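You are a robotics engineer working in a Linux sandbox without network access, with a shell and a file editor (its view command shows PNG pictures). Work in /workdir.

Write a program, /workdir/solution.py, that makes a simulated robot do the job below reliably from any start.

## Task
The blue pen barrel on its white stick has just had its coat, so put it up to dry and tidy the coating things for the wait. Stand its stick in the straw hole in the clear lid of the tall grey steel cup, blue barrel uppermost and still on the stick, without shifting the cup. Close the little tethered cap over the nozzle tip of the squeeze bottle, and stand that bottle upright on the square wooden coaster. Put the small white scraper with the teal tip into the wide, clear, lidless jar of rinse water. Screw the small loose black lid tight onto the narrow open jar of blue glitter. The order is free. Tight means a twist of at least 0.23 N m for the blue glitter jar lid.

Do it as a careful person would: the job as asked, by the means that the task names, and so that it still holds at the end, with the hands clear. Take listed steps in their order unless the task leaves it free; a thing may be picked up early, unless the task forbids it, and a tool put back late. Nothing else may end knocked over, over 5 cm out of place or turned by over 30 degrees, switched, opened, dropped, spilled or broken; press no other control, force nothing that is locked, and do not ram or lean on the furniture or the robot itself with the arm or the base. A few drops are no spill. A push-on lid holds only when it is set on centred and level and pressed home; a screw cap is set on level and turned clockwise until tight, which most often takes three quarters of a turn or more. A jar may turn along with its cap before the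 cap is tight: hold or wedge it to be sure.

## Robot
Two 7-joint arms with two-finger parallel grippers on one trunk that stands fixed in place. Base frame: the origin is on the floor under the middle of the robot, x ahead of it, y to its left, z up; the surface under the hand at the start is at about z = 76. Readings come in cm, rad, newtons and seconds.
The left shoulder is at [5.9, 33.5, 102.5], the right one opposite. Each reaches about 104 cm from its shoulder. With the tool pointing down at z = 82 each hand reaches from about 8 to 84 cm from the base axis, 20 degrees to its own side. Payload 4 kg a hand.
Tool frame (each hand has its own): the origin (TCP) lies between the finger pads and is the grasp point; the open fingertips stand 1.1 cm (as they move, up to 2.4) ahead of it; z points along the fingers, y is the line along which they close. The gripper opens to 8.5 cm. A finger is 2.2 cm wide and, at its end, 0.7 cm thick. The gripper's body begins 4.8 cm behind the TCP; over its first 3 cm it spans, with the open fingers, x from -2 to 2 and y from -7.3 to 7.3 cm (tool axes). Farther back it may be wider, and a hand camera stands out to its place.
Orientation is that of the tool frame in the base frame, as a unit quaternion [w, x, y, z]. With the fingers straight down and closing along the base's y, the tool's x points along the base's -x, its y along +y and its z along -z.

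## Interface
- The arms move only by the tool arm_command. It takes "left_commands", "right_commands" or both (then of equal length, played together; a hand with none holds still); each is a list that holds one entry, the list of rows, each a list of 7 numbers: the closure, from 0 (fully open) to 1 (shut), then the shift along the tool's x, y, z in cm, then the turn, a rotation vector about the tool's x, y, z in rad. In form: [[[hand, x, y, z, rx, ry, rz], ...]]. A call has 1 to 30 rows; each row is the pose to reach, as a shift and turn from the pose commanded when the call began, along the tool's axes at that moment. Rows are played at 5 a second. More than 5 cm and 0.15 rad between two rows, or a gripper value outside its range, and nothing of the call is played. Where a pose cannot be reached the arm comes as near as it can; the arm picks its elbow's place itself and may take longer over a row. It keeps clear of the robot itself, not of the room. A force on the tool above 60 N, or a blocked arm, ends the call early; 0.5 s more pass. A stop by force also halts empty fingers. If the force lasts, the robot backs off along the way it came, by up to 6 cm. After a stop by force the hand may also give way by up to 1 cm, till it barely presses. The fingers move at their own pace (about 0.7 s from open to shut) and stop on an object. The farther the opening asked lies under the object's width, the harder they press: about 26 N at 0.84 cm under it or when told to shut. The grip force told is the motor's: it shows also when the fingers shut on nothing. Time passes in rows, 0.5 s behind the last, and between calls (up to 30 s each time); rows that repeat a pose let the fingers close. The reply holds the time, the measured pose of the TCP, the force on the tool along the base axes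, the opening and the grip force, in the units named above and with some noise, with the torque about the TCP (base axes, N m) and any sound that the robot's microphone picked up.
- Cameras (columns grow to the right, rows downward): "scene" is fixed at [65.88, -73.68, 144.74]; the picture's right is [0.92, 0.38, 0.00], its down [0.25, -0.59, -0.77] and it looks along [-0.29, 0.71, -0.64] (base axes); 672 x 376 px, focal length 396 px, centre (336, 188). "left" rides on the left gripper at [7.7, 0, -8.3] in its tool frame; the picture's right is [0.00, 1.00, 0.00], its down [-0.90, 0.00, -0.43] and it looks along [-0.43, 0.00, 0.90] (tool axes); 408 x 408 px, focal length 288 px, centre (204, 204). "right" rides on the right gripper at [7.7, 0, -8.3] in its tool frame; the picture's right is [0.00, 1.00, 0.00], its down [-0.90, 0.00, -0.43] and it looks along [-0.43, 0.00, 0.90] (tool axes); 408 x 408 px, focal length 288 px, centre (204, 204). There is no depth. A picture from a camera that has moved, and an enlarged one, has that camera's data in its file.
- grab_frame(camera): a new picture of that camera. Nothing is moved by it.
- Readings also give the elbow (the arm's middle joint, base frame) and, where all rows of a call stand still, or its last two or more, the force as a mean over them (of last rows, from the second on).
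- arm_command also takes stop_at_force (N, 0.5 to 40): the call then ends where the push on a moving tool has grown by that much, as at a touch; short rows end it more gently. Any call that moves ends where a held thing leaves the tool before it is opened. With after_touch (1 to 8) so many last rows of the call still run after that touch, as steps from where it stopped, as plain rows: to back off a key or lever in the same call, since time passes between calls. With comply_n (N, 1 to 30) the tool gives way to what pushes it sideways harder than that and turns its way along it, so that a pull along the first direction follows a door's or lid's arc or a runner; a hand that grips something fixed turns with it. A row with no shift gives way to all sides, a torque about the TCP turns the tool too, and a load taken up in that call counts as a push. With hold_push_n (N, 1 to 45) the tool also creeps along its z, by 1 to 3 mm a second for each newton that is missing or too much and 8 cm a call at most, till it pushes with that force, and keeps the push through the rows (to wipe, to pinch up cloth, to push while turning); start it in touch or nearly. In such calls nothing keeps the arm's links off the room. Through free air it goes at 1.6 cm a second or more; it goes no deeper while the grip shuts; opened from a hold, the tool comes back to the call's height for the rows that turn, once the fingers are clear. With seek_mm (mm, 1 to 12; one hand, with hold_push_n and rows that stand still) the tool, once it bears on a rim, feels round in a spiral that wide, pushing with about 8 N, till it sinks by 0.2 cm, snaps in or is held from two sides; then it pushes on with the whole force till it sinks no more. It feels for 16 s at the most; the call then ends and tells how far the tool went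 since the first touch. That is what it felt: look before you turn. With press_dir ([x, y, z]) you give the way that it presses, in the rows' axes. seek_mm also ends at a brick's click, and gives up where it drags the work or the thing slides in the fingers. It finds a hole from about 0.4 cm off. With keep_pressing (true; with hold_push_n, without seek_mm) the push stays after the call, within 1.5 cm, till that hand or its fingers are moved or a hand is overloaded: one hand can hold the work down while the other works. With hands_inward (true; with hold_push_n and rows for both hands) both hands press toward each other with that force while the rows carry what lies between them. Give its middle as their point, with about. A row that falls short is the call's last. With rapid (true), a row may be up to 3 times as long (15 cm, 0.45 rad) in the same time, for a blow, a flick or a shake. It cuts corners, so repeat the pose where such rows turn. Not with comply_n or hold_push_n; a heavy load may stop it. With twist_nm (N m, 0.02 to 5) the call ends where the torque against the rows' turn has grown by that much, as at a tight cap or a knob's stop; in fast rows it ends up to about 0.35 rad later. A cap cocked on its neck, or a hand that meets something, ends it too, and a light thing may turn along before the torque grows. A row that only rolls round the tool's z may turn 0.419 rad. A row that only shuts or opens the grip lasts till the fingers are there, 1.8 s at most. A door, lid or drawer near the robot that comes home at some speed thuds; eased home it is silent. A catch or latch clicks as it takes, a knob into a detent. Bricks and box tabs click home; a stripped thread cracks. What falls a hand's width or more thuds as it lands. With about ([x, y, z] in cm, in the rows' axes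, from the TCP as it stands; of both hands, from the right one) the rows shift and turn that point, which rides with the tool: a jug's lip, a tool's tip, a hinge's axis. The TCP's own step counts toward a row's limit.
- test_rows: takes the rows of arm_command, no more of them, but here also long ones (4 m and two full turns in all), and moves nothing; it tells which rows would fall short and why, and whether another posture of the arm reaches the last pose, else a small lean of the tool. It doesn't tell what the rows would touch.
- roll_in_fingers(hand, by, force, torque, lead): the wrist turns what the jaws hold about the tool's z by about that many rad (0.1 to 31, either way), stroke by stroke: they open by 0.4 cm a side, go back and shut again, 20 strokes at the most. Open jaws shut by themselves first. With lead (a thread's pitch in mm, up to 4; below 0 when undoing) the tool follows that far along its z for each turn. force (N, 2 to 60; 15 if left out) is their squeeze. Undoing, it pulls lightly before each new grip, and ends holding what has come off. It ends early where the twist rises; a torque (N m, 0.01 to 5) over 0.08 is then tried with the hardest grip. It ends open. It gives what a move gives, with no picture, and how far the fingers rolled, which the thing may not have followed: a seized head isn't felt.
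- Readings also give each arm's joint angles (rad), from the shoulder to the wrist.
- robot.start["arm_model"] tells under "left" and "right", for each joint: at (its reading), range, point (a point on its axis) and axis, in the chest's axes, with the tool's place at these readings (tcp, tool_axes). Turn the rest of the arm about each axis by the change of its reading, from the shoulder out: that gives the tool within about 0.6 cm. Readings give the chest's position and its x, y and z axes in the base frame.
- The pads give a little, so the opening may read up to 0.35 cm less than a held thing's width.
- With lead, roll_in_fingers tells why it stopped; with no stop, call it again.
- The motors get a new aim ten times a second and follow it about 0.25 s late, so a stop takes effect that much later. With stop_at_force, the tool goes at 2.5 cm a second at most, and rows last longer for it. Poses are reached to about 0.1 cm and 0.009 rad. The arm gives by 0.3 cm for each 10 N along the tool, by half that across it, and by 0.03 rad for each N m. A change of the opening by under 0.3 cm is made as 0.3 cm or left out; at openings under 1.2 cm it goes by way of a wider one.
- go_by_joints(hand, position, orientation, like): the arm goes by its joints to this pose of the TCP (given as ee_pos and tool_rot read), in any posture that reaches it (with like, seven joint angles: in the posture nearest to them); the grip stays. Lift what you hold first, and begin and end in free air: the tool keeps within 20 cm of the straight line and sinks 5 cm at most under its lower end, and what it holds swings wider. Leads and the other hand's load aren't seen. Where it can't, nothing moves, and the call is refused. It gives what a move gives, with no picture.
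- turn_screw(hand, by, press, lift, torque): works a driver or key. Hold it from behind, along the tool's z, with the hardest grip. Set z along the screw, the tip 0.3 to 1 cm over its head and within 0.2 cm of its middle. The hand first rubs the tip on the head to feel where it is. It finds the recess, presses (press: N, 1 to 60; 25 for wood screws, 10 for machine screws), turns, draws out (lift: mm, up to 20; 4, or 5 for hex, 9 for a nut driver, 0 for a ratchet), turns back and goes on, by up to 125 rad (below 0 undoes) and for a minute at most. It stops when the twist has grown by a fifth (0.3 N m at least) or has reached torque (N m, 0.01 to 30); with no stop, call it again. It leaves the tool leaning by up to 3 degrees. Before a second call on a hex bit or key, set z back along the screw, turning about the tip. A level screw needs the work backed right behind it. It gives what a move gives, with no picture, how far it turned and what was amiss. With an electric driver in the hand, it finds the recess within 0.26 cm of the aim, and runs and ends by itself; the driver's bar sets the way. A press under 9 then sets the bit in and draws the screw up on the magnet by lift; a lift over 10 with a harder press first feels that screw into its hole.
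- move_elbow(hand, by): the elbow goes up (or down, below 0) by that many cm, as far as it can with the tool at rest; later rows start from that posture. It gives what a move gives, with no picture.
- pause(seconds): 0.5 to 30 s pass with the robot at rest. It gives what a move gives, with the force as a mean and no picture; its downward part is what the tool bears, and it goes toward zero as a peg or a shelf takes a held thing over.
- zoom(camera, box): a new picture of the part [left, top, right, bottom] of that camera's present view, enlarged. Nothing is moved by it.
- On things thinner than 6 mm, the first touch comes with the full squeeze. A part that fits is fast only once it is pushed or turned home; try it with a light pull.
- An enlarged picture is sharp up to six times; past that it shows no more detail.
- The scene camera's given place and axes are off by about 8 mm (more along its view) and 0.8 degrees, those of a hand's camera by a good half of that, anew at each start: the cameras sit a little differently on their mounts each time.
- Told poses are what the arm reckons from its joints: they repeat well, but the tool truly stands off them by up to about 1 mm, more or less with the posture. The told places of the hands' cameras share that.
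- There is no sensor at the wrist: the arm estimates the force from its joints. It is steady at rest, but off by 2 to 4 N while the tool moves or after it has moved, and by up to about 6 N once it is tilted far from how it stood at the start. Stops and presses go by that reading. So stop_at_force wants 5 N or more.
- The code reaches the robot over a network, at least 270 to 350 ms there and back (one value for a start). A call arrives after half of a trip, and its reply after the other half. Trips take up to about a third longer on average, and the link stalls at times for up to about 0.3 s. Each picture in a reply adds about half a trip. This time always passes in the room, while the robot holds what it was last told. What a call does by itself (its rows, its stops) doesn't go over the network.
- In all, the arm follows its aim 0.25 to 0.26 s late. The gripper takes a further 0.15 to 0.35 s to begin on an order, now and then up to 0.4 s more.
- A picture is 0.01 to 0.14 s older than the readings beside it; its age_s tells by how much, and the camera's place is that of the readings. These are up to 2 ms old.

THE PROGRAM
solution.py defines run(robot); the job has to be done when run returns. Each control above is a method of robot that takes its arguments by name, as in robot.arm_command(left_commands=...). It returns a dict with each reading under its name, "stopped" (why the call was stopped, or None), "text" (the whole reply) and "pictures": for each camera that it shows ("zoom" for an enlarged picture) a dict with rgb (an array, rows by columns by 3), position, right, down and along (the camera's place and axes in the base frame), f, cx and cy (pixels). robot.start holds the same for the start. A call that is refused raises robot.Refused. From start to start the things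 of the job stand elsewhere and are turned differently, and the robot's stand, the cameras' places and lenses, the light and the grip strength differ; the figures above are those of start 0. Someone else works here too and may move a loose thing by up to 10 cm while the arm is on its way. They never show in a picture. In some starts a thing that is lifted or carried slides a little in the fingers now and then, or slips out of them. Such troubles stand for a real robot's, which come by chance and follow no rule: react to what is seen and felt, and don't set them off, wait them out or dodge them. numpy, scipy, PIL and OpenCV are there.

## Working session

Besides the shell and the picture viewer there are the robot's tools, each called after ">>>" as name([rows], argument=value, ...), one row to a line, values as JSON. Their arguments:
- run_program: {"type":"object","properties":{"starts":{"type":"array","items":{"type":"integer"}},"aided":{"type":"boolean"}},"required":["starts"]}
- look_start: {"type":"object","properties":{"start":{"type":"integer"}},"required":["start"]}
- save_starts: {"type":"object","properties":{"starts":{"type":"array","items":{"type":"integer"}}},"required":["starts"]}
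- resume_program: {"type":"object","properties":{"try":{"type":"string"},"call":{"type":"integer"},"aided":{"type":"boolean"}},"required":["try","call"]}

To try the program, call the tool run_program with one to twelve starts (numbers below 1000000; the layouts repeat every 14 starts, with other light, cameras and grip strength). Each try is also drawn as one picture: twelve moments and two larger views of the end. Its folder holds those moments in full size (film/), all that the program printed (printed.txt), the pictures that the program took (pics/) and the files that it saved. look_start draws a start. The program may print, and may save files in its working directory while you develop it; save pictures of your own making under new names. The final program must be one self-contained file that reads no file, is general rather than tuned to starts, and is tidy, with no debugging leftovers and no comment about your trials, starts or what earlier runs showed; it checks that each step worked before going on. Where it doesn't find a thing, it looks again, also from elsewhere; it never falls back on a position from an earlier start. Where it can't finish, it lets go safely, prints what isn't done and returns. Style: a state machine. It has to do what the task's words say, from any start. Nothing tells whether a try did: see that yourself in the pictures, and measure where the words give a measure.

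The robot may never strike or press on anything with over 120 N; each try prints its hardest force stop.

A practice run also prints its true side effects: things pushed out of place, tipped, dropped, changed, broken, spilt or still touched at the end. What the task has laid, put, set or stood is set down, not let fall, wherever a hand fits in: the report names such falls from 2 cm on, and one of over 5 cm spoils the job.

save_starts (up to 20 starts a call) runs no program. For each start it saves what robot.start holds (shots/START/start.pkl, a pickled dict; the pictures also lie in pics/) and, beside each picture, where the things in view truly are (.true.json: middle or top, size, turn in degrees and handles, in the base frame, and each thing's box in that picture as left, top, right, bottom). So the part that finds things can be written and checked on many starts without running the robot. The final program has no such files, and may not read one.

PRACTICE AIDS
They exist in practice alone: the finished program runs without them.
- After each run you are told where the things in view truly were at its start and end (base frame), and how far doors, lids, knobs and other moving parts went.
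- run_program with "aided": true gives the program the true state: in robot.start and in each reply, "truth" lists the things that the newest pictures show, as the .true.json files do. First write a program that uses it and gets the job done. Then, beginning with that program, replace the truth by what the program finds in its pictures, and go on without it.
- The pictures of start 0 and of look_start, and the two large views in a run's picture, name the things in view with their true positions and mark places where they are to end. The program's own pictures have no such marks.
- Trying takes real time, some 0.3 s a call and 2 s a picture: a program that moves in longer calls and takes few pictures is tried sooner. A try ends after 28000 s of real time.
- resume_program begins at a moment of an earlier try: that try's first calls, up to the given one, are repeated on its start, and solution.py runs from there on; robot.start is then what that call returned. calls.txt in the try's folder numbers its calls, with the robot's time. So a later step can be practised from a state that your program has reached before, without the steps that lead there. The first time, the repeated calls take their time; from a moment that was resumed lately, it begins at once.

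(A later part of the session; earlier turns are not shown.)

```bash
cd /workdir && wc -l src/*.py dev/*.py && cat src/a_base.py
```

```text
   128 src/a_base.py
   346 src/b_arm.py
   227 src/c_cam.py
   230 src/d_see.py
   732 src/e_job.py
    36 dev/data.py
    21 dev/e1.py
    26 dev/e2.py
    21 dev/e3.py
    89 dev/e4.py
    22 dev/e5.py
    59 dev/full.py
   120 dev/lib0.py
    50 dev/mock.py
    48 dev/mockfull.py
    41 dev/t_cal.py
    35 dev/t_cal2.py
    23 dev/t_cal3.py
    13 dev/t_cap.py
    21 dev/t_col.py
    25 dev/t_find.py
    20 dev/t_find2.py
    13 dev/t_hold.py
    12 dev/t_lid.py
    12 dev/t_near.py
    11 dev/t_plan.py
    13 dev/t_refind.py
    23 dev/t_scan.py
    38 dev/trace.py
    28 dev/util.py
  2483 total
"""Put a coated pen barrel up to dry and tidy the coating things.

Lengths are in cm, angles in rad, places in the base frame. The job is the state machine `Job` at the end.
"""
from collections import Counter
from dataclasses import dataclass, replace

import cv2
import numpy as np
from scipy import ndimage
from scipy.optimize import least_squares, minimize
from scipy.spatial import cKDTree
from scipy.spatial.transform import Rotation

DEG = np.pi / 180
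UP = np.array([0.0, 0.0, 1.0])

# The bench. Beyond its front strip stand things that are none of the job's; the arms pass over them.
TABLE = 76.0
BENCH = (16.0, 88.0, -48.0, 66.0)
OPEN_STRIP_X = 37.0
CLUTTER_FROM_X = 48.0
CLUTTER_TOP = TABLE + 14.0
BACK_LIMIT_X = 83.5
ROOF = TABLE + 21.5
MOVED_AT_MOST = 12.0

# The things: heights over their feet, and how far from its free end the stick is gripped.
JAR_HEIGHT = 7.5
HOLE_HEIGHT = 17.1
COASTER_HEIGHT = 0.8
STICK_GRIP = 12.7

# The hand.
FULL_OPEN = 8.5
PAD_HALF_WIDTH = 1.1
WRIST_BACK = 31.0
CAMERA_PLACE = np.array([7.7, 0.0, -8.33])
CAMERA_TILT = 0.4458
CAMERA_F = 287.8
CAMERA_SIZE = 408


class Trouble(Exception):
    """A step did not work out."""


# ---------------------------------------------------------------- geometry

def unit(v):
    v = np.asarray(v, float)
    return v / (np.linalg.norm(v, axis=-1, keepdims=True) + 1e-12)


def ramp(value, zero, one):
    return np.clip((value - zero) / (one - zero), 0, 1)


def dots(*axes):
    """All combinations of the values, as rows."""
    return np.stack(np.meshgrid(*axes), -1).reshape(-1, len(axes)).astype(float)


def heading(angle):
    angle = np.asarray(angle, float)
    return np.stack([np.cos(angle), np.sin(angle), np.zeros_like(angle)], -1)


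def bearing(v):
    return float(np.arctan2(v[1], v[0]))


def circle(degrees):
    """Angles all round, so many degrees apart."""
    return np.arange(0, 360, degrees) * DEG


def wrap(angle):
    return (angle + np.pi) % (2 * np.pi) - np.pi


def at_height(place, z):
    return np.array([place[0], place[1], z], float)


def apart(a, b):
    """Level distance between two places."""
    return float(np.hypot(a[0] - b[0], a[1] - b[1]))


def turn(axis, angle):
    return Rotation.from_rotvec(unit(axis) * angle).as_matrix()


def turn_between(a, b):
    """The shortest turn that takes direction a to direction b."""
    return turn(np.cross(a, b), np.arccos(np.clip(unit(a) @ unit(b), -1, 1)))


def tool_frame(azimuth, pitch, flipped=False):
    """Fingers toward `azimuth` and `pitch` below level, jaws level, camera above (below if flipped)."""
    ahead = heading(azimuth)
    z = ahead * np.cos(pitch) - UP * np.sin(pitch)
    x = (ahead * np.sin(pitch) + UP * np.cos(pitch)) * (-1 if flipped else 1)
    return np.column_stack([x, np.cross(z, x), z])


def fingertip_reach(width):
    """How far the fingertips stand ahead of the TCP at this opening."""
    return np.sqrt(5.7 ** 2 - (width / 2 - 0.55) ** 2) - 3.28


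def hand_balls(width):
    """The hand as balls (x, y, z, radius) in the tool frame; the first four are the fingers."""
    tip, half = fingertip_reach(width), width / 2
    knuckle, crank = np.array([0, half + 2.1, tip - 5.2, 1.4]), np.array([0, 5.0 + 0.1 * width, -6.3 - 0.27 * width, 1.3])
    paired = [(0, half + 0.6, tip - 1.0, 1.0), (0, half + 0.6, tip - 2.9, 1.1), knuckle, crank, (knuckle + crank) / 2,
              (0, half / 2 + 1.0, -6.0, 1.9), (0, 1.9, -8.0, 2.4), (5.8, 3.0, -15.2, 2.0)]
    single = [(0, 0, -12.5, 4.2), (0, 0, -16.5, 3.9), (0, 0, -21, 3.9), (0, 0, -26, 4.6), (0, 0, -WRIST_BACK, 5.4),
              (-3.8, 0, -10.2, 2.6), (8.0, 0, -10.0, 2.1), (5.8, 0, -15.2, 2.0)]
    return np.array([np.multiply(ball, (1, side, 1, 1)) for ball in paired for side in (1, -1)] + single)


def rod_balls(a, b, radius):
    count = int(np.linalg.norm(b - a) / 2.5) + 2
    return np.column_stack([np.linspace(a, b, count), np.full(count, radius)])
```

```bash
cd /workdir && cat src/b_arm.py
```

```text
# ---------------------------------------------------------------- arms

class Chain:
    """Kinematics of one arm, for many postures at a time."""

    def __init__(self, model, chest):
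        self.zero = np.array(model["at"])
        self.low, self.high = np.array(model["range"]).T
        self.points = np.vstack([model["point"], model["tcp"]]) + chest
        self.axes = unit(model["axis"])
        self.tool = Rotation.from_matrix(np.array(model["tool_axes"]).T).as_matrix()
        self.skew = np.array([np.cross(np.eye(3), axis) for axis in self.axes])
        span = np.array([1.9, 1.5, 1.5, np.pi, 2.6, np.pi, 0.0])
        seeds = np.random.default_rng(0).uniform(np.maximum(self.low, -span), np.minimum(self.high, span), (60000, 7))
        _, frames, joints, _ = self.forward(seeds)
        useful = (joints[:, 5, 0] > 0) & (joints[:, 5, 2] > TABLE) & (joints[:, 3, 2] > joints[:, 5, 2] - 10)
        self.seeds, self.seed_frames = seeds[useful], frames[useful]
        self.seed_index = cKDTree(np.hstack([joints[useful, 5], 20 * frames[useful, :, 2]]))

    def forward(self, postures):
        """TCP places, tool frames, joint places and joint axes."""
        change = np.atleast_2d(postures) - self.zero
        count = len(change)
        sin, cos = np.sin(change)[..., None, None], np.cos(change)[..., None, None]
        joints, axes = np.empty((count, 7, 3)), np.empty((count, 7, 3))
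        frame, place = np.broadcast_to(np.eye(3), (count, 3, 3)), self.points[0]
        for j, skew in enumerate(self.skew):
            joints[:, j], axes[:, j] = place, frame @ self.axes[j]
            frame = frame @ (np.eye(3) + sin[:, j] * skew + (1 - cos[:, j]) * (skew @ skew))
            place = place + frame @ (self.points[j + 1] - self.points[j])
        return place, frame @ self.tool, joints, axes

    def solve(self, places, frames, postures, rounds=25):
        """Postures near the given ones that reach the poses, and which of them do."""
        postures = np.array(np.atleast_2d(postures), float)
        for left in range(rounds, -1, -1):
            place, frame, joints, axes = self.forward(postures)
            twist = Rotation.from_matrix(frames @ frame.transpose(0, 2, 1)).as_rotvec()
            error = np.hstack([(places - place) / 30, twist])
            if not left or np.abs(error).max() < 2e-4:
                return postures, np.linalg.norm(error, axis=1) < 2e-3
            effect = np.concatenate([np.cross(axes, place[:, None] - joints) / 30, axes], 2)
            normal = effect.transpose(0, 2, 1) @ effect + 2e-3 * np.eye(6)
            step = (effect @ np.linalg.solve(normal, error[..., None]))[..., 0]
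            step *= np.minimum(1, 0.4 / (np.abs(step).max(1, keepdims=True) + 1e-9))
            postures = np.clip(postures + step, self.low + 0.04, self.high - 0.04)

    def guesses(self, places, frames, count):
        """`count` rough elbow-up postures for each pose."""
        keys = np.hstack([places - WRIST_BACK * frames[:, :, 2], 20 * frames[:, :, 2]])
        nearest = self.seed_index.query(keys, count)[1].ravel()
        postures, have = self.seeds[nearest], self.seed_frames[nearest]
        wanted = np.repeat(frames[:, :, 0], count, 0)
        roll = np.arctan2((wanted * have[:, :, 1]).sum(1), (wanted * have[:, :, 0]).sum(1))
        postures[:, 6] = roll * np.sign(self.axes[6] @ self.tool[:, 2])
        return postures

    def travel(self, start, postures):
        """The length of the TCP's path from a posture to each of the others."""
        stations = np.linspace(start, postures, 5)
        places = self.forward(stations.reshape(-1, 7))[0].reshape(5, -1, 3)
        return np.linalg.norm(np.diff(places, axis=0), axis=2).sum(0)

    def slack(self, postures):
        """How far the tightest joint is from its end; a stretched elbow counts as an end."""
        room = np.minimum(postures - self.low, self.high - postures)
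        return np.minimum(room.min(-1), (postures[..., 3] - 0.2) / 2)


@dataclass
class Plan:
    """Poses for an arm to pass, a posture for each, and what that costs."""
    arm: "Arm"
    poses: list
    postures: np.ndarray
    cost: float


def cheapest(plans, what):
    if not plans:
        raise Trouble(f"no way to {what}")
    return min(plans, key=lambda plan: plan.cost)


class Arm:
    """One arm with its hand: readings, collision-checked planning and moves."""

    def __init__(self, rig, side):
        self.rig, self.side = rig, side
        self.sign = 1 if side == "left" else -1
        self.chain = Chain(rig.robot.start["arm_model"][side], np.array(rig.readings["chest position"]))
        self.closure = 0.0
        self.held = None
        self.way_out = []
        self.other = None
        self.parking = np.array([30.0, 50.0 * self.sign, TABLE + 36])
        upright = tool_frame(np.pi, 90 * DEG)[None]
        self.parked_posture = self.chain.solve(self.parking, upright, self.posture)[0]

    def reading(self, name):
        return np.array(self.rig.readings[f"{self.side}_{name}"], float)

    @property
    def place(self):
        return self.reading("ee_pos")

    @property
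    def frame(self):
        return Rotation.from_quat(np.roll(self.reading("tool_rot"), -1)).as_matrix()

    @property
    def posture(self):
        return self.reading("joint angles")

    @property
    def width(self):
        return float(self.reading("gripper_width"))

    @property
    def grips(self):
        """Whether the fingers still press on the held thing."""
        return bool(self.held) and abs(self.width - self.held.width) < 0.4 and self.reading("finger_force") > 3

    @property
    def shoulder(self):
        return self.chain.points[1]

    def to_tool(self, places):
        return (np.asarray(places) - self.place) @ self.frame

    def to_base(self, places):
        return np.asarray(places) @ self.frame.T + self.place

    # Planning

    def balls(self, postures, width=None, load=None):
        """Middles and radii of the balls of hand, load and links, and how far behind the TCP each is."""
        place, frame, joints, _ = self.chain.forward(postures)
        if load is None:
            load = self.held.balls if self.held else np.zeros((0, 4))
        hand = hand_balls(np.clip(self.width if width is None else width, 0, FULL_OPEN))
        carried = np.vstack([hand, load])
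        upper = np.linspace(joints[:, 1], joints[:, 3], 7, axis=1)
        fore = np.linspace(joints[:, 3], joints[:, 5], 6, axis=1)[:, 1:-1]
        middles = np.concatenate([place[:, None] + carried[:, :3] @ frame.transpose(0, 2, 1), upper, fore], 1)
        radii = np.concatenate([carried[:, 3], np.full(7, 6.5), np.full(4, 5.2)])
        behind = np.concatenate([-hand[:, 2], np.zeros(len(load)), np.full(11, np.inf)])
        behind[:4] = 0
        return middles, radii, behind

    def clearance(self, postures, width=None, load=None, touching=(), other=None):
        """Least free distance in each posture. Fingers and load may meet the bench and the things in `touching`."""
        middles, radii, behind = self.balls(postures, width, load)
        x, y, z = np.moveaxis(middles, -1, 0)
        gap = np.where(behind > 0, np.minimum(z - TABLE + 0.5, self.rig.back_limit - x), np.inf)
        gap = np.minimum(gap, np.where(behind > 19, np.maximum(z - CLUTTER_TOP, CLUTTER_FROM_X - x), np.inf))
        for name, cx, cy, radius, top in self.rig.obstacles(self):
            out, over = np.hypot(x - cx, y - cy) - radius, z - top
            distance = np.where((out > 0) & (over > 0), np.hypot(out, over), np.maximum(out, over))
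            if name in touching:
                distance = np.where(behind > 0, distance + 1.0, np.inf)
            gap = np.minimum(gap, distance)
        others, their_radii, _ = self.other.balls(self.other.posture) if other is None else other
        for middle, radius in zip(others.reshape(-1, 3), np.tile(their_radii, len(others))):
            gap = np.minimum(gap, np.sqrt((x - middle[0]) ** 2 + (y - middle[1]) ** 2 + (z - middle[2]) ** 2) - radius)
        return (gap - radii).min(1)

    def rate(self, options, costs=0.0, margin=0.5, start=None, tries=6, **scene):
        """Cost and postures of each option, a list of poses to be passed in straight lines; inf where it can't be."""
        places = np.array([[pose[0] for pose in option] for option in options])
        frames = np.array([[pose[1] for pose in option] for option in options])
        start = self.posture if start is None else start
        owner = np.repeat(np.arange(len(options)), tries)
        track = self.chain.guesses(places[:, 0], frames[:, 0], tries)[:, None]
        track[::tries] = start
        room = np.full(len(owner), np.inf)
        best_cost, best_track = np.full(len(options), np.inf), np.zeros((*places.shape[:2], 7))
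        for k in range(places.shape[1]):
            postures, good = self.chain.solve(places[owner, k], frames[owner, k], track[:, -1])
            good &= self.chain.slack(postures) > 0.08
            if k:
                good &= np.abs(postures - track[:, -1]).max(1) < 1.7
            if good.any():
                room[good] = np.minimum(room[good], self.clearance(postures[good], **scene))
            good &= room > margin
            if not good.any():
                return best_cost, best_track
            owner, room, track = owner[good], room[good], np.concatenate([track, postures[:, None]], 1)[good]
        track = track[:, 1:]
        cost = (np.broadcast_to(costs, len(options))[owner] + 0.5 * np.maximum(0, 3.5 - room) + 3 * np.maximum(0, 1.2 - room)
                + 8 * np.maximum(0, 0.35 - self.chain.slack(track).min(1))
                + 3 * np.maximum(0, 0.35 - np.abs(track[..., 5]).min(1))
                + 0.3 * np.abs(track[:, 0, 2]) + 0.25 * np.abs(track[:, 0] - start).max(1)
                + 0.02 * self.chain.travel(start, track[:, 0]))
        for i in np.argsort(-cost):
            best_cost[owner[i]], best_track[owner[i]] = cost[i], track[i]
        return best_cost, best_track

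    def plans(self, options, costs=0.0, **rules):
        """The plans for all options that can be done, cheapest first."""
        cost, tracks = self.rate(options, costs, **rules)
        return [Plan(self, options[i], tracks[i], cost[i]) for i in np.argsort(cost) if np.isfinite(cost[i])]

    def leg_is_clear(self, a, b, need_a, need_b):
        """Whether the joint-wise straight way is free; near its ends it need be no freer than they are."""
        postures = np.linspace(a, b, int(np.abs(b - a).max() / 0.04) + 3)
        place = self.chain.forward(postures)[0]
        from_a, from_b = (np.linalg.norm(place - end, axis=1) for end in (place[0], place[-1]))
        need = np.minimum(3.0, np.minimum(need_a + 0.15 * from_a, need_b + 0.15 * from_b))
        return bool((self.flying_room(postures) > need).all())

    def flying_room(self, postures):
        middles, radii, _ = self.balls(postures)
        ground = TABLE + np.interp(middles[..., 0], (CLUTTER_FROM_X, CLUTTER_FROM_X + 14), (1.5, 7))
        return np.minimum(self.clearance(postures), (middles[..., 2] - radii - ground).min(1))

    def route(self, goal):
        """Postures that lead clear of everything to the goal; none if no way is found."""
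        start = self.posture
        need_start, need_goal = np.minimum(3.0, self.flying_room(np.array([start, goal])) - 0.4)
        if self.leg_is_clear(start, goal, need_start, need_goal):
            return [goal]
        rng = np.random.default_rng(1)
        share = rng.uniform(0, 1, (600, 1))
        vias = start + share * (goal - start) + rng.normal(size=(600, 7)) * rng.uniform(0.05, 0.6, (600, 1))
        vias = np.clip(vias, self.chain.low + 0.15, self.chain.high - 0.15)
        vias = vias[self.flying_room(vias) > 4]
        detours = sum(np.linalg.norm(vias - end, axis=1) + 0.04 * self.chain.travel(end, vias) for end in (start, goal))
        vias = vias[np.argsort(detours)[:150]]
        outward, inward = [], []
        for via in vias:
            leaves, arrives = self.leg_is_clear(start, via, need_start, 3), self.leg_is_clear(via, goal, 3, need_goal)
            if leaves and arrives:
                return [via, goal]
            outward += [via] * leaves
            inward += [via] * arrives
        for first in outward[:12]:
            for second in inward[:12]:
                if self.leg_is_clear(first, second, 3, 3):
                    return [first, second, goal]
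        return []

    # Moving

    def fly(self, goal):
        """Go through free air to a posture; whether there was a way."""
        route = self.route(goal)
        for posture in route:
            self.fly_leg(posture)
        return bool(route)

    def begin(self, plans, what):
        """Go to the start of the first of the plans to which there is a way, and return that plan."""
        for plan in plans[:6]:
            if self.fly(plan.postures[0]):
                return plan
        raise Trouble(f"no way for the {self.side} arm to {what}")

    def fly_leg(self, goal, splits=3):
        start = self.posture
        if np.abs(goal - start).max() < 0.004:
            return
        places, frames, _, _ = self.chain.forward(np.linspace(start, goal, 15))
        bulge = np.linalg.norm(places - np.linspace(places[0], places[-1], 15), axis=1).max()
        sag = min(places[0, 2], places[-1, 2]) - places[:, 2].min()
        if not splits or (bulge < 15 and sag < 3.5):
            try:
                reply = self.rig.call("go_by_joints", hand=self.side, position=places[-1].tolist(), like=goal.tolist(),
                                      orientation=np.roll(Rotation.from_matrix(frames[-1]).as_quat(), 1).tolist())
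                if reply["stopped"]:
                    raise Trouble(f"the {self.side} arm was stopped: {reply['stopped']}")
                return
            except self.rig.robot.Refused as refusal:
                if not splits:
                    raise Trouble(f"the {self.side} arm would not go: {refusal}") from refusal
        self.fly_leg((start + goal) / 2, splits - 1)
        self.fly_leg(goal, splits - 1)

    def play(self, rows, **options):
        rows = [[float(value) for value in row] for row in rows]
        return self.rig.call("arm_command", **{f"{self.side}_commands": [rows]}, **options)

    def follow(self, poses, step=3.0, swing=0.12, rest=0, **options):
        """Pass through the poses in straight lines; returns the last reply."""
        path, (place, frame) = [], (self.place, self.frame)
        for next_place, next_frame in poses:
            twist = Rotation.from_matrix(next_frame @ frame.T).as_rotvec()
            count = int(max(1, np.ceil(np.linalg.norm(next_place - place) / step), np.ceil(np.linalg.norm(twist) / swing)))
            path += [(place + (next_place - place) * share, Rotation.from_rotvec(twist * share).as_matrix() @ frame)
                     for share in np.arange(1, count + 1) / count]
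            place, frame = path[-1]
        path += path[-1:] * rest
        origin, axes = self.place, self.frame
        for first in range(0, len(path), 30):
            part = path[first:first + 30]
            reply = self.play([[self.closure, *((p - origin) @ axes), *Rotation.from_matrix(axes.T @ f).as_rotvec()]
                               for p, f in part], **options)
            if reply["stopped"]:
                break
            origin, axes = part[-1]
        return reply

    def move(self, place, frame=None, **options):
        """A straight move through free air."""
        reply = self.follow([(place, self.frame if frame is None else frame)], **options)
        if reply["stopped"] or np.linalg.norm(self.place - place) > 1.0:
            raise Trouble(f"the {self.side} hand fell short: {reply['stopped'] or 'out of reach'}")

    def ease(self, *poses, step=0.5):
        """Pass slowly through poses close to things, where nothing should resist."""
        reply = self.follow(poses, step=step, stop_at_force=12)
        if reply["stopped"] or np.linalg.norm(self.place - poses[-1][0]) > 0.6:
            raise Trouble(f"the {self.side} hand did not get through: {reply['stopped'] or 'out of reach'}")

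    def lower(self, z, step=0.2):
        """Go slowly down to a height at most; whether a touch ended it."""
        return bool(self.follow([(at_height(self.place, z), self.frame)], step=step, stop_at_force=5.5)["stopped"])

    def jaws(self, width, rows=1):
        """Set the opening, by degrees if there are several rows."""
        closures = np.linspace(1 - self.width / FULL_OPEN, 1 - width / FULL_OPEN, rows + 1)[1:].clip(0, 1)
        self.closure = closures[-1]
        self.play([[closure, 0, 0, 0, 0, 0, 0] for closure in closures])

    def let_go(self, by):
        """Open gently by so many cm."""
        self.jaws(self.width + by, rows=6)
        self.held = None

    def back_out(self):
        """Leave a tight place by the way noted on going in."""
        poses, self.way_out = self.way_out, []
        if poses:
            self.follow(poses, step=1.0)

    def park(self, ask_for_room=True):
        """Wait high up at the arm's own side; the other arm goes first if it is in the way."""
        if np.linalg.norm(self.place - self.parking) < 3:
            return
        options = [[(self.parking, tool_frame(azimuth, pitch * DEG))] for azimuth in circle(30) for pitch in (90, 70)]
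        if not any(self.fly(plan.postures[0]) for plan in self.plans(options)[:1]):
            if ask_for_room and not self.other.way_out:
                self.other.park(ask_for_room=False)
            self.begin(self.plans(options), "park")
```

```bash
cd /workdir && cat src/c_cam.py src/d_see.py
```

```text
# ---------------------------------------------------------------- cameras

def edge_field(rgb):
    """Cosine and sine of twice the gradient's angle: about 1 long on any clear edge, 0 on plain ground."""
    gx, gy = (cv2.Scharr(rgb, cv2.CV_32F, *order, scale=1 / 32) for order in ((1, 0), (0, 1)))
    xx, xy, yy = (cv2.GaussianBlur((a * b).sum(2), (0, 0), 0.9) for a, b in ((gx, gx), (gx, gy), (gy, gy)))
    power = xx + yy
    floor = cv2.GaussianBlur(power, (0, 0), 2.5) + 2 * np.percentile(power, 35) + 0.05
    return 1.5 * np.dstack([xx - yy, 2 * xy]) / (power + floor)[..., None]


def colour_map(rgb, name):
    """From 0 to 1, how well each pixel of a white-balanced picture has the named colour."""
    r, g, b = np.moveaxis(rgb / (rgb.sum(2, keepdims=True) + 30), 2, 0)
    if name == "teal":
        return ramp(g - r, 0.06, 0.15) * ramp(b - g, 0.07, 0.04) * ramp(b - g, -0.06, -0.03)
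    if name == "blue":
        return ramp(g - r, 0.027, 0.06) * ramp(b - g, 0.0, 0.025) * ramp(b - 2 * g + r, 0.06, 0.03)
    if name == "wood":
        return ramp(r - g, 0.005, 0.02) * ramp(g - b, 0.03, 0.055)
    if name == "cream":
        return ramp(g - b, 0.006, 0.02) * ramp(r - g, 0.03, 0.018)
    light = rgb.mean(2)
    return ramp(light / np.percentile(light, 10), 1.7, 2.6)


class Lens:
    """What is learned about one camera: its mounting error (a shift and a turn) and its colour cast."""

    def __init__(self, name, rgb):
        self.name, self.mount, self.pairs = name, np.zeros(6), 0
        pixels = np.reshape(rgb, (-1, 3)) + 1.0
        pixels = pixels[pixels.max(1) < 252]
        bright = pixels[pixels.sum(1) >= np.percentile(pixels.sum(1), 88)]
        self.cast = np.median(bright / bright.mean(1, keepdims=True), 0).astype(np.float32)

    def calibrate(self, pictures):
        """Take the mounting error from these pictures if they show it better than any before."""
        mount, pairs = fit_mount(pictures)
        if pairs > self.pairs:
            self.mount, self.pairs = mount[:6], pairs
        for picture in pictures:
            picture.remount(self.mount)


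class Picture:
    """A picture with its camera's corrected pose."""

    def __init__(self, data, lens, robot_balls):
        self.data, self.lens, self.robot_balls = data, lens, robot_balls
        self.rgb = np.ascontiguousarray(data["rgb"], np.uint8)
        self.grey = cv2.cvtColor(self.rgb, cv2.COLOR_RGB2GRAY).astype(np.float32)
        self.f, self.centre = data["f"], np.array([data["cx"], data["cy"]]) - 0.5
        self.remount(lens.mount)

    def remount(self, mount):
        told = np.column_stack([self.data["right"], self.data["down"], self.data["along"]])
        self.place = np.array(self.data["position"]) + told @ mount[:3]
        self.axes = told @ Rotation.from_rotvec(mount[3:6]).as_matrix()
        self.cache = {}

    def project(self, places):
        local = (np.asarray(places) - self.place) @ self.axes
        return self.centre + self.f * local[..., :2] / np.maximum(local[..., 2:], 1e-3)

    def rays(self, pixels):
        flat = (np.asarray(pixels) - self.centre) / self.f
        return flat @ self.axes[:, :2].T + self.axes[:, 2]

    def on_level(self, pixels, z):
        rays = self.rays(pixels)
        return self.place + rays * (z - self.place[2]) / np.minimum(rays[..., 2:], -1e-3)

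    def scale(self, places):
        """Pixels to the cm at these places."""
        return self.f / np.maximum(1.0, (np.asarray(places) - self.place) @ self.axes[:, 2])

    def sample(self, layer, pixels, outside=0.0):
        pixels = np.clip(pixels, -1e4, 1e4).astype(np.float32)
        grid = pixels.reshape(-1, pixels.shape[-2] if pixels.ndim > 2 else 1, 2)
        values = np.concatenate([cv2.remap(layer, grid[i:i + 30000], None, cv2.INTER_LINEAR, borderValue=[outside] * 4)
                                 for i in range(0, len(grid), 30000)])
        return values.reshape(pixels.shape[:-1] + layer.shape[2:])

    @property
    def free(self):
        """1 where the robot does not hide the room, else 0."""
        if "free" not in self.cache:
            rows, columns = self.grey.shape
            rays = unit(self.rays(np.stack(np.meshgrid(np.arange(1, columns, 3), np.arange(1, rows, 3)), -1)))
            offsets = self.robot_balls[:, :3] - self.place
            distance, radii = np.linalg.norm(offsets, axis=1), self.robot_balls[:, 3] + 0.3
            outside = distance > radii + 1.5
            hidden = (rays @ offsets[outside].T > np.sqrt(distance[outside] ** 2 - radii[outside] ** 2)).any(-1)
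            self.cache["free"] = cv2.resize((~hidden).astype(np.float32), (columns, rows))
        return self.cache["free"]

    def sees(self, places):
        return self.sample(self.free, self.project(places)) > 0.9

    def layer(self, name, blur=0.0):
        """The edge field or a colour's map, blurred by about so many pixels."""
        if name not in self.cache:
            smooth = cv2.GaussianBlur(self.rgb / self.lens.cast, (0, 0), 0.9)
            self.cache[name] = edge_field(smooth) if name == "edges" else colour_map(smooth, name)
        return cv2.GaussianBlur(self.cache[name], (0, 0), float(blur)) if blur > 0.6 else self.cache[name]

    def specks(self):
        """Pixels of small, lone, bright dots on a dark ground."""
        if "specks" not in self.cache:
            ground = cv2.medianBlur(self.grey.astype(np.uint8), 9)
            lift = cv2.GaussianBlur(self.grey - ground, (0, 0), 0.9)
            fence = np.pad(np.zeros((7, 7), np.uint8), 2, constant_values=1)
            peaks = ((lift == cv2.dilate(lift, np.ones((5, 5)))) & (lift > max(2, 9 * np.median(np.abs(lift))))
                     & (lift > 2 * cv2.dilate(np.abs(lift), fence)) & (ground < 140) & (self.free > 0.5))
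            v, u = np.add(np.nonzero(peaks[5:-5, 5:-5]), 5)

            def vertex(before, after):
                return 0.5 * (before - after) / (before + after - 2 * lift[v, u] - 1e-6)
            self.cache["specks"] = np.column_stack([u + vertex(lift[v, u - 1], lift[v, u + 1]),
                                                    v + vertex(lift[v - 1, u], lift[v + 1, u])])
        return self.cache["specks"]


def fit_mount(pictures):
    """The mounting error that makes the specks on the bench coincide in all pictures, and the count of pairs."""
    specks = [picture.specks() for picture in pictures]

    def on_bench(guess):
        for picture in pictures:
            picture.remount(guess)
        return [picture.on_level(dots, TABLE + guess[6])[:, :2] for picture, dots in zip(pictures, specks)]

    def misfit(guess):
        spots = on_bench(guess)
        prior = guess / (1, 1, 1, 0.02, 0.02, 0.02, 0.3)
        return np.concatenate([(spots[i][a] - spots[j][b]).ravel() / 0.04 for i, j, a, b in pairs] + [prior])

    mount, pairs = np.zeros(7), []
    for search, agree in ((3.5, 0.35), (0.6, 0.25), (0.2, 0.2)):
        spots, pairs = on_bench(mount), []
        for i in range(len(pictures)):
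            for j in range(i):
                offsets = spots[i][:, None] - spots[j][None]
                a, b = np.nonzero(np.linalg.norm(offsets, axis=2) < search)
                votes = np.linalg.norm(offsets[a, b][:, None] - offsets[a, b][None], axis=2) < agree
                if len(a) and votes.sum(1).max() >= 6 + len(a) / 50:
                    winners = votes[votes.sum(1).argmax()]
                    pairs.append((i, j, a[winners], b[winners]))
        mount = least_squares(misfit, mount, loss="soft_l1").x
    return mount, sum(len(pair[2]) for pair in pairs)


def view_pose(target, azimuth, dip, distance, flipped=False):
    """The tool pose whose camera sees the target clear of the fingers, along `azimuth` and `dip` below level."""
    lead = CAMERA_TILT - 0.2
    frame = tool_frame(azimuth, dip + (lead if flipped else -lead), flipped)
    sight = frame @ [-np.sin(lead), 0, np.cos(lead)]
    return np.asarray(target) - distance * sight - frame @ CAMERA_PLACE, frame


class Rig:
    """The robot: its latest readings, its arms and cameras, and the upright things that it must keep clear of."""

    def __init__(self, robot):
        self.robot, self.readings = robot, robot.start
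        self.left, self.right = self.arms = Arm(self, "left"), Arm(self, "right")
        self.left.other, self.right.other = self.right, self.left
        self.lenses = {camera: Lens(camera, data["rgb"]) for camera, data in robot.start["pictures"].items()}
        self.standing, self.back_limit = {}, BACK_LIMIT_X
        self.first = {camera: self.picture(data, camera) for camera, data in robot.start["pictures"].items()}

    def call(self, control, **arguments):
        reply = getattr(self.robot, control)(**arguments)
        if "left_ee_pos" in reply:
            self.readings = reply
        return reply

    def obstacles(self, arm):
        """Upright cylinders (name, x, y, radius, top)."""
        x, y, z = arm.other.shoulder
        return ([(name, *cylinder) for name, cylinders in self.standing.items() for cylinder in cylinders]
                + [("trunk", -5.5, 0.0, 3.0, np.inf), ("other arm's foot", x, y, 5.0, z)])

    def picture(self, data, camera):
        balls = [arm.balls(arm.posture, load=np.zeros((0, 4))) for arm in self.arms]
        return Picture(data, self.lenses[camera], np.vstack([np.column_stack([b[0][0], b[1]]) for b in balls]))

    def grab(self, arm):
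        return self.picture(self.call("grab_frame", camera=arm.side)["pictures"][arm.side], arm.side)

    def zoom(self, arm, target, radius):
        """An enlarged picture of what lies within `radius` of the target, by a hand's camera."""
        mount = self.lenses[arm.side].mount
        sin, cos = np.sin(CAMERA_TILT), np.cos(CAMERA_TILT)
        local = (arm.to_tool(target) - CAMERA_PLACE) @ [[0, -cos, -sin], [1, 0, 0], [0, -sin, cos]] - mount[:3]
        local = local @ Rotation.from_rotvec(mount[3:6]).as_matrix()
        scale = CAMERA_F / max(local[2], 1.0)
        half = int(np.clip(radius * scale, CAMERA_SIZE / 12, CAMERA_SIZE / 2))
        if half > 0.45 * CAMERA_SIZE:
            return self.grab(arm)
        u, v = (int(value) for value in np.clip(CAMERA_SIZE / 2 + scale * local[:2], half, CAMERA_SIZE - half))
        reply = self.call("zoom", camera=arm.side, box=[u - half, v - half, u + half, v + half])
        return self.picture(reply["pictures"]["zoom"], arm.side)

    def look(self, arm, target, azimuth, dip, distance, radius=np.inf, leeway=20, unlike=()):
        """A list with the picture from about the wished view, the more `unlike` earlier pictures the better; or an empty one."""
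        changes = dots(np.arange(-leeway, leeway + 1, 10) * DEG, np.arange(-20, 21, 10) * DEG, (0, 6, 14))
        views = changes + (azimuth, dip, distance)
        sights = heading(views[:, 0]) * np.cos(views[:, 1:2]) - UP * np.sin(views[:, 1:2])
        costs = np.abs(changes) @ (40 / leeway, 4, 0.1) + 6 * self.hidden(arm, target, target - sights * views[:, 2:])
        for picture in unlike:
            costs += 3 * ramp(np.abs(sights @ unit(target - picture.place)), 0.7, 1)
        plans = arm.plans([[view_pose(target, *view)] for view in views], costs, margin=3.0, tries=4)
        return [self.zoom(arm, target, radius)] if any(arm.fly(plan.postures[0]) for plan in plans[:24:4]) else []

    def hidden(self, arm, target, eyes):
        """From 0 to 1 for each eye, how much the other arm or some other standing thing is in its line of sight."""
        lines = np.linspace(target, eyes, 14, axis=1)[:, 2:]
        middles, radii, _ = arm.other.balls(arm.other.posture, load=np.zeros((0, 4)))
        gap = (np.linalg.norm(lines[:, :, None] - middles, axis=3) - radii).min(2)
        for _, x, y, radius, top in self.obstacles(arm):
            if apart(target, (x, y)) > radius:
                gap = np.minimum(gap, np.maximum(np.linalg.norm(lines[..., :2] - (x, y), axis=2) - radius, lines[..., 2] - top))
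        return ramp(gap.min(1), 3.5, 0)


# ---------------------------------------------------------------- finding things

NEAR, FAR = 1, -1


def ring(radius, z, count=24, half=0):
    """Edge bits (place, tangent, sideways offset in the picture, half that shows) of a level circle."""
    angles = np.arange(count) * 2 * np.pi / count
    return np.column_stack([radius * heading(angles) + z * UP, heading(angles + np.pi / 2), np.tile((0, half), (count, 1))])


def line(corners, spacing):
    """Edge bits along a chain of corners."""
    bits = []
    for a, b in zip(np.array(corners[:-1], float), np.array(corners[1:], float)):
        count = max(1, round(np.linalg.norm(b - a) / spacing))
        bits += [(*(a + (b - a) * (i + 0.5) / count), *unit(b - a), 0, 0) for i in range(count)]
    return np.array(bits)


def flanks(a, b, radii, spacing):
    """Edge bits of both sides of a round rod, as they show from any view."""
    bits = line([a, b], spacing)
    bits[:, 6] = np.linspace(*np.broadcast_to(radii, 2), len(bits))
    return np.vstack([bits, bits * (1, 1, 1, 1, 1, 1, -1, 1)])


def level(corners, z):
    return [(x, y, z) for x, y in corners]


@dataclass
class Sighting:
    """Where a shape was seen, and how well."""
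    shape: "Shape"
    place: np.ndarray
    frame: np.ndarray
    score: float

    @property
    def azimuth(self):
        return bearing(self.frame[:, 0])

    @property
    def sure(self):
        return self.score > self.shape.sure

    def point(self, *local):
        return self.place + self.frame @ local


class Shape:
    """A thing's look in its own frame: edge bits, and patches (colour, weight, places) that have or lack a colour."""

    def __init__(self, edges, patches=(), sure=0.4):
        self.edges, self.patches, self.sure = np.vstack(edges), patches, sure

    def shifted(self, by):
        return Shape([self.edges + (*by, 0, 0, 0, 0, 0)], [(*patch[:2], patch[2] + by) for patch in self.patches], self.sure)

    def match(self, pictures, places, frames, blur):
        """The score of each pose, with edges and colours blurred by so many cm."""
        groups = [self.edges[:, :3]] + [patch[2] for patch in self.patches]
        spots = [(places[:, None] + group @ frames.transpose(0, 2, 1)).astype(np.float32) for group in groups]
        ahead = spots[0] + (0.1 * self.edges[:, 3:6] @ frames.transpose(0, 2, 1)).astype(np.float32)
        facing = (np.cross(self.edges[:, 3:6], UP) * self.edges[:, 7:] @ frames.transpose(0, 2, 1)).astype(np.float32)
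        middles = spots[0].mean(1)
        sums, seen = np.zeros((2, len(groups), len(places)))
        for picture in pictures:
            shown = picture.sees(spots[0][:, ::len(self.edges) // 6]).any(1)
            if not shown.any():
                continue
            softness = blur * np.median(picture.scale(middles[shown]))
            for k, group in enumerate(spots):
                pixels = picture.project(group[shown])
                weights = picture.sample(picture.free, pixels)
                if k:
                    values = picture.sample(picture.layer(self.patches[k - 1][0], softness), pixels)
                else:
                    tx, ty = np.moveaxis(unit(picture.project(ahead[shown]) - pixels), -1, 0)
                    pixels += np.stack([ty, -tx], -1) * (self.edges[:, 6] * picture.scale(group[shown]))[..., None]
                    field = picture.sample(picture.layer("edges", softness), pixels)
                    values = field[..., 0] * (ty * ty - tx * tx) - 2 * field[..., 1] * tx * ty
                    weights *= 1 + np.sign(((picture.place - group[shown]) * facing[shown]).sum(2))
                sums[k, shown] += (values * weights).mean(1)
                seen[k, shown] += weights.mean(1)
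        return np.array([1.0] + [patch[1] for patch in self.patches]) @ (sums / (seen + 0.15 * np.sqrt(len(pictures))))

    def fit(self, pictures, posing, guesses, steps, blur):
        """The best sighting that ever finer steps lead to from the guesses; `posing` turns guesses into poses."""
        rng = np.random.default_rng(0)
        steps, keep = np.array(steps, float), 64
        while True:
            scores = np.concatenate([self.match(pictures, *posing(guesses[i:i + 3000]), blur)
                                     for i in range(0, len(guesses), 3000)])
            guesses = guesses[np.argsort(-scores)[:keep]]
            if blur < 0.012:
                places, frames = posing(guesses[:1])
                return Sighting(self, places[0], frames[0], float(scores.max()))
            jitter = rng.uniform(-0.8, 0.8, (len(guesses), 5 * len(steps), len(steps))) * steps
            guesses = np.vstack([guesses, *(guesses[:, None] + jitter)])
            steps, blur, keep = 0.62 * steps, 0.62 * blur, max(4, keep // 2)


def lying_at(z):
    """The posing of guesses (x, y, azimuth) at a height."""
    return lambda guesses: (guesses * (1, 1, 0) + z * UP, Rotation.from_rotvec(guesses * UP).as_matrix())


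def best_of(sightings):
    """The clearest of the sightings that are sure, or None."""
    return max((seen for seen in sightings if seen.sure), key=lambda seen: seen.score, default=None)


@dataclass(eq=False)
class Thing:
    """A thing on the bench.

    shapes: its ways to look. lift: its origin's height. body: (radius, height) of the cylinders to keep clear of.
    mark: for a thing that is not round, (colour, size, place along x) of the spot by which it is first noticed.
    rod: (one end, other end, radius) of the room that it takes when carried.
    """
    name: str
    shapes: list
    lift: float = 0.0
    body: tuple = ()
    mark: tuple = None
    rod: tuple = None

    def find(self, pictures, near=None, within=0.0, floor=TABLE):
        """Its sighting within a distance of a place, or anywhere on the bench; None if it is not clearly seen."""
        return best_of(self.search(shape, pictures, near, within, floor + self.lift) for shape in self.shapes)

    def refind(self, pictures, last):
        """Its sighting if it still shows as it was last seen, and no better elsewhere; else None."""
        span, swing, z = np.arange(-3, 4) * 0.2, 2 * DEG if self.mark else 0.0, last.place[2]
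        guesses = dots(last.place[0] + span, last.place[1] + span, last.azimuth + np.unique(np.arange(-2, 3) * swing))
        here = last.shape.fit(pictures, lying_at(z), guesses, (0.2, 0.2, swing), 0.14)
        elsewhere = self.search(last.shape, pictures, last.place, MOVED_AT_MOST, z)
        return here if here.score > max(0.6 * last.shape.sure, elsewhere.sure * (elsewhere.score - 0.04)) else None

    def search(self, shape, pictures, near, within, z):
        step = 0.6
        if near is None:
            spots = dots(np.arange(*BENCH[:2], step), np.arange(*BENCH[2:], step), z)
        else:
            step = min(step, within / 6)
            span = np.arange(-within, within + step, step)
            spots = dots(near[0] + span, near[1] + span, z)
        guesses, swing = (self.turned_guesses(pictures, spots), 5 * DEG) if self.mark else (spots * (1, 1, 0), 0.0)
        return shape.fit(pictures, lying_at(z), guesses, (step, step, swing), 0.7 * step)

    def balls(self, place, frame):
        return rod_balls(place + frame @ self.rod[0], place + frame @ self.rod[1], self.rod[2])

    def turned_guesses(self, pictures, spots):
        colour, size, offset = self.mark
        sums, seen = np.zeros((2, len(spots)))
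        for picture in pictures:
            shown = picture.sees(spots)
            if shown.any():
                blur = size * np.median(picture.scale(spots[shown]))
                standing_out = picture.layer(colour, blur) - picture.layer(colour, 2.5 * blur)
                sums += shown * picture.sample(standing_out, picture.project(spots))
                seen += shown
        likely = spots[np.argsort(-sums / (seen + 0.5))[:120]]
        return np.vstack([(likely - offset * heading(azimuth)) * (1, 1, 0) + azimuth * UP for azimuth in circle(6)])


def scraper_shape(side):
    handle = np.array([(-5.4, -0.7), (-5.2, -1.05), (1.05, -1.2), (4.05, -0.85), (4.45, -0.35), (4.1, 0.65), (3.05, 1.25),
                       (-4.65, 1.05), (-5.1, 0.65), (-5.4, -0.7)]) * (1, side)
    tip = np.array([(3.35, 1.15), (3.35, 2.0), (5.45, 2.2), (4.6, -0.5)]) * (1, side)
    return Shape([line(level(handle, 0.1), 0.7), line(level(tip, 0.1), 0.5)],
                 [("teal", 0.4, dots((3.9, 4.3, 4.7), (1.3 * side, 1.7 * side), 0.1)),
                  ("pale", 0.2, dots(np.arange(-4.5, 4), 0, 0.4)), ("teal", -0.4, dots(np.arange(-4.5, 3), 0, 0.4))], sure=0.7)


def square(half, z):
    return level([(half, half), (-half, half), (-half, -half), (half, -half), (half, half)], z)


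GLITTER = ("blue", 0.3, dots((-0.7, 0.7), (-0.7, 0.7), (1.0, 2.0)))
OPEN_JAR = Shape([ring(2.0, JAR_HEIGHT), ring(2.05, 0.2, 12)], [GLITTER], sure=0.5)
LIDDED_JAR = Shape([ring(2.32, JAR_HEIGHT + 0.3, half=FAR), ring(2.35, JAR_HEIGHT - 0.8, half=NEAR), ring(2.05, 0.2, 16, NEAR),
                    flanks(UP, 6 * UP, 2.03, 1.2)], [GLITTER], sure=0.45)
STAND = Thing("phone stand", [Shape([ring(8.0, 0.6, 30), flanks(8 * UP, 17 * UP, 1.35, 1.0)],
                                    [("pale", -0.4, ring(6.0, 1.2, 10)[:, :3])], sure=0.3)], body=((5.0, 52.0),))
CUP = Thing("cup", [Shape([ring(4.8, 18.0), ring(4.15, 18.0), ring(0.87, HOLE_HEIGHT, 12)], sure=0.35)], body=((5.3, 18.0),))
WATER_JAR = Thing("water jar", [Shape([ring(3.6, 9.0, 32), ring(3.65, 0.1, 16)], sure=0.35)], body=((3.7, 9.0),))
GLITTER_JAR = Thing("glitter jar", [OPEN_JAR, LIDDED_JAR], body=((2.3, 7.8),))
BOTTLE = Thing("bottle", [Shape([ring(2.1, 16.5, 10), ring(3.03, 13.9, 12), ring(2.9, 11.1, 14), ring(3.05, 0.4, 8),
                                 flanks(UP, 13 * UP, 3.05, 1.2), flanks(15.3 * UP, 16.3 * UP, 2.15, 0.5),
                                 flanks(17.7 * UP, 19.9 * UP, (0.45, 0.3), 0.6)],
                                [("cream", 0.25, dots((-1.2, 1.2), (-1.2, 1.2), (2.5, 5.5, 8.5))),
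                                 ("cream", -0.25, ring(8.0, 8.0, 12)[:, :3])], sure=0.35)],
               body=((3.2, 15.0), (2.3, 17.3), (1.3, 20.6)), rod=(3 * UP, 16 * UP, 3.2))
LID = Thing("black lid", [Shape([ring(2.32, 1.12, 36, FAR), ring(2.25, 1.15, 16, NEAR), ring(2.35, 0.05, 36, NEAR)],
                                [("pale", -0.2, ring(1.4, 1.2, 8)[:, :3]), ("blue", -0.4, ring(1.0, 1.2, 6)[:, :3])], sure=0.35)],
            body=((2.4, 1.2),), rod=(UP, 1.2 * UP, 2.3))
COASTER = Thing("coaster", [Shape([line(square(5.0, 0.85), 1.0)],
                                  [("wood", 0.5, line(square(4.0, 0.9), 2.0)[:, :3]),
                                   ("wood", -0.5, line(square(6.5, 0.1), 3.0)[:, :3])], sure=0.55)], mark=("wood", 2.5, 0.0))
SCRAPER = Thing("scraper", [scraper_shape(1), scraper_shape(-1)], lift=0.5, mark=("teal", 0.7, 4.4),
                rod=((-4.5, 0, 0), (4.3, 0, 0), 1.8))
PEN = Thing("pen", [Shape([flanks((0, 0, 0), (15.5, 0, 0), 0.35, 0.8), flanks((15.5, 0, 0), (29.5, 0, 0), 0.53, 1.0)],
                          [("blue", 0.6, dots([*np.arange(15.7, 22.4, 0.4), *np.arange(26.5, 29.4, 0.4)], 0, 0)),
                           ("blue", -0.4, dots([*np.arange(12.9, 15.4, 0.4), *np.arange(29.7, 32, 0.4)], 0, 0))], sure=0.62)
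                    .shifted((-STICK_GRIP, 0, 0))],
            lift=0.68, mark=("blue", 0.4, 19 - STICK_GRIP), rod=((-STICK_GRIP, 0, 0), (29.5 - STICK_GRIP, 0, 0), 1.0))

# The bottle's top from near, and the tip cap with its strap as they stand when shut, seen from their hinge.
NOZZLE = Thing("nozzle", [Shape([ring(0.19, 19.95, 12), ring(2.15, 16.5, 20), ring(3.0, 13.7, 20),
                                 flanks(17.7 * UP, 19.8 * UP, (0.46, 0.3), 0.25), flanks(15.4 * UP, 16.3 * UP, 2.17, 0.3)], sure=0.17)])
HINGE = np.array([0.85, 0.0, 17.3])
STRAP = np.array([(1.15, 0.07, 17.7), (1.33, 0.07, 19.1), (1.1, 0.07, 20.1), (0.45, 0.07, 20.5)])
TIP_CAP = Shape([flanks(19.05 * UP, 20.15 * UP, 0.46, 0.14), ring(0.46, 19.02, 10), ring(0.38, 20.27, 10), line(STRAP, 0.35),
                 line(STRAP * (1, -1, 1), 0.35), flanks((0.63, 0, 17.7), (0.75, 0, 19.0), 0.07, 0.3)], sure=0.2).shifted(-HINGE)


def find_tip_cap(pictures, bottle):
    """The sighting of the bottle's tip cap, or None."""
    def posing(guesses):
        turned = Rotation.from_rotvec(guesses[:, :1] * UP)
        return bottle.place + turned.apply(HINGE), (turned * Rotation.from_rotvec(guesses[:, 1:] * (0, 1, 0))).as_matrix()

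    guesses = dots(circle(4), np.arange(0, 101, 4) * DEG)
    return best_of([TIP_CAP.fit(pictures, posing, guesses, (4 * DEG, 4 * DEG), 0.07)])
```

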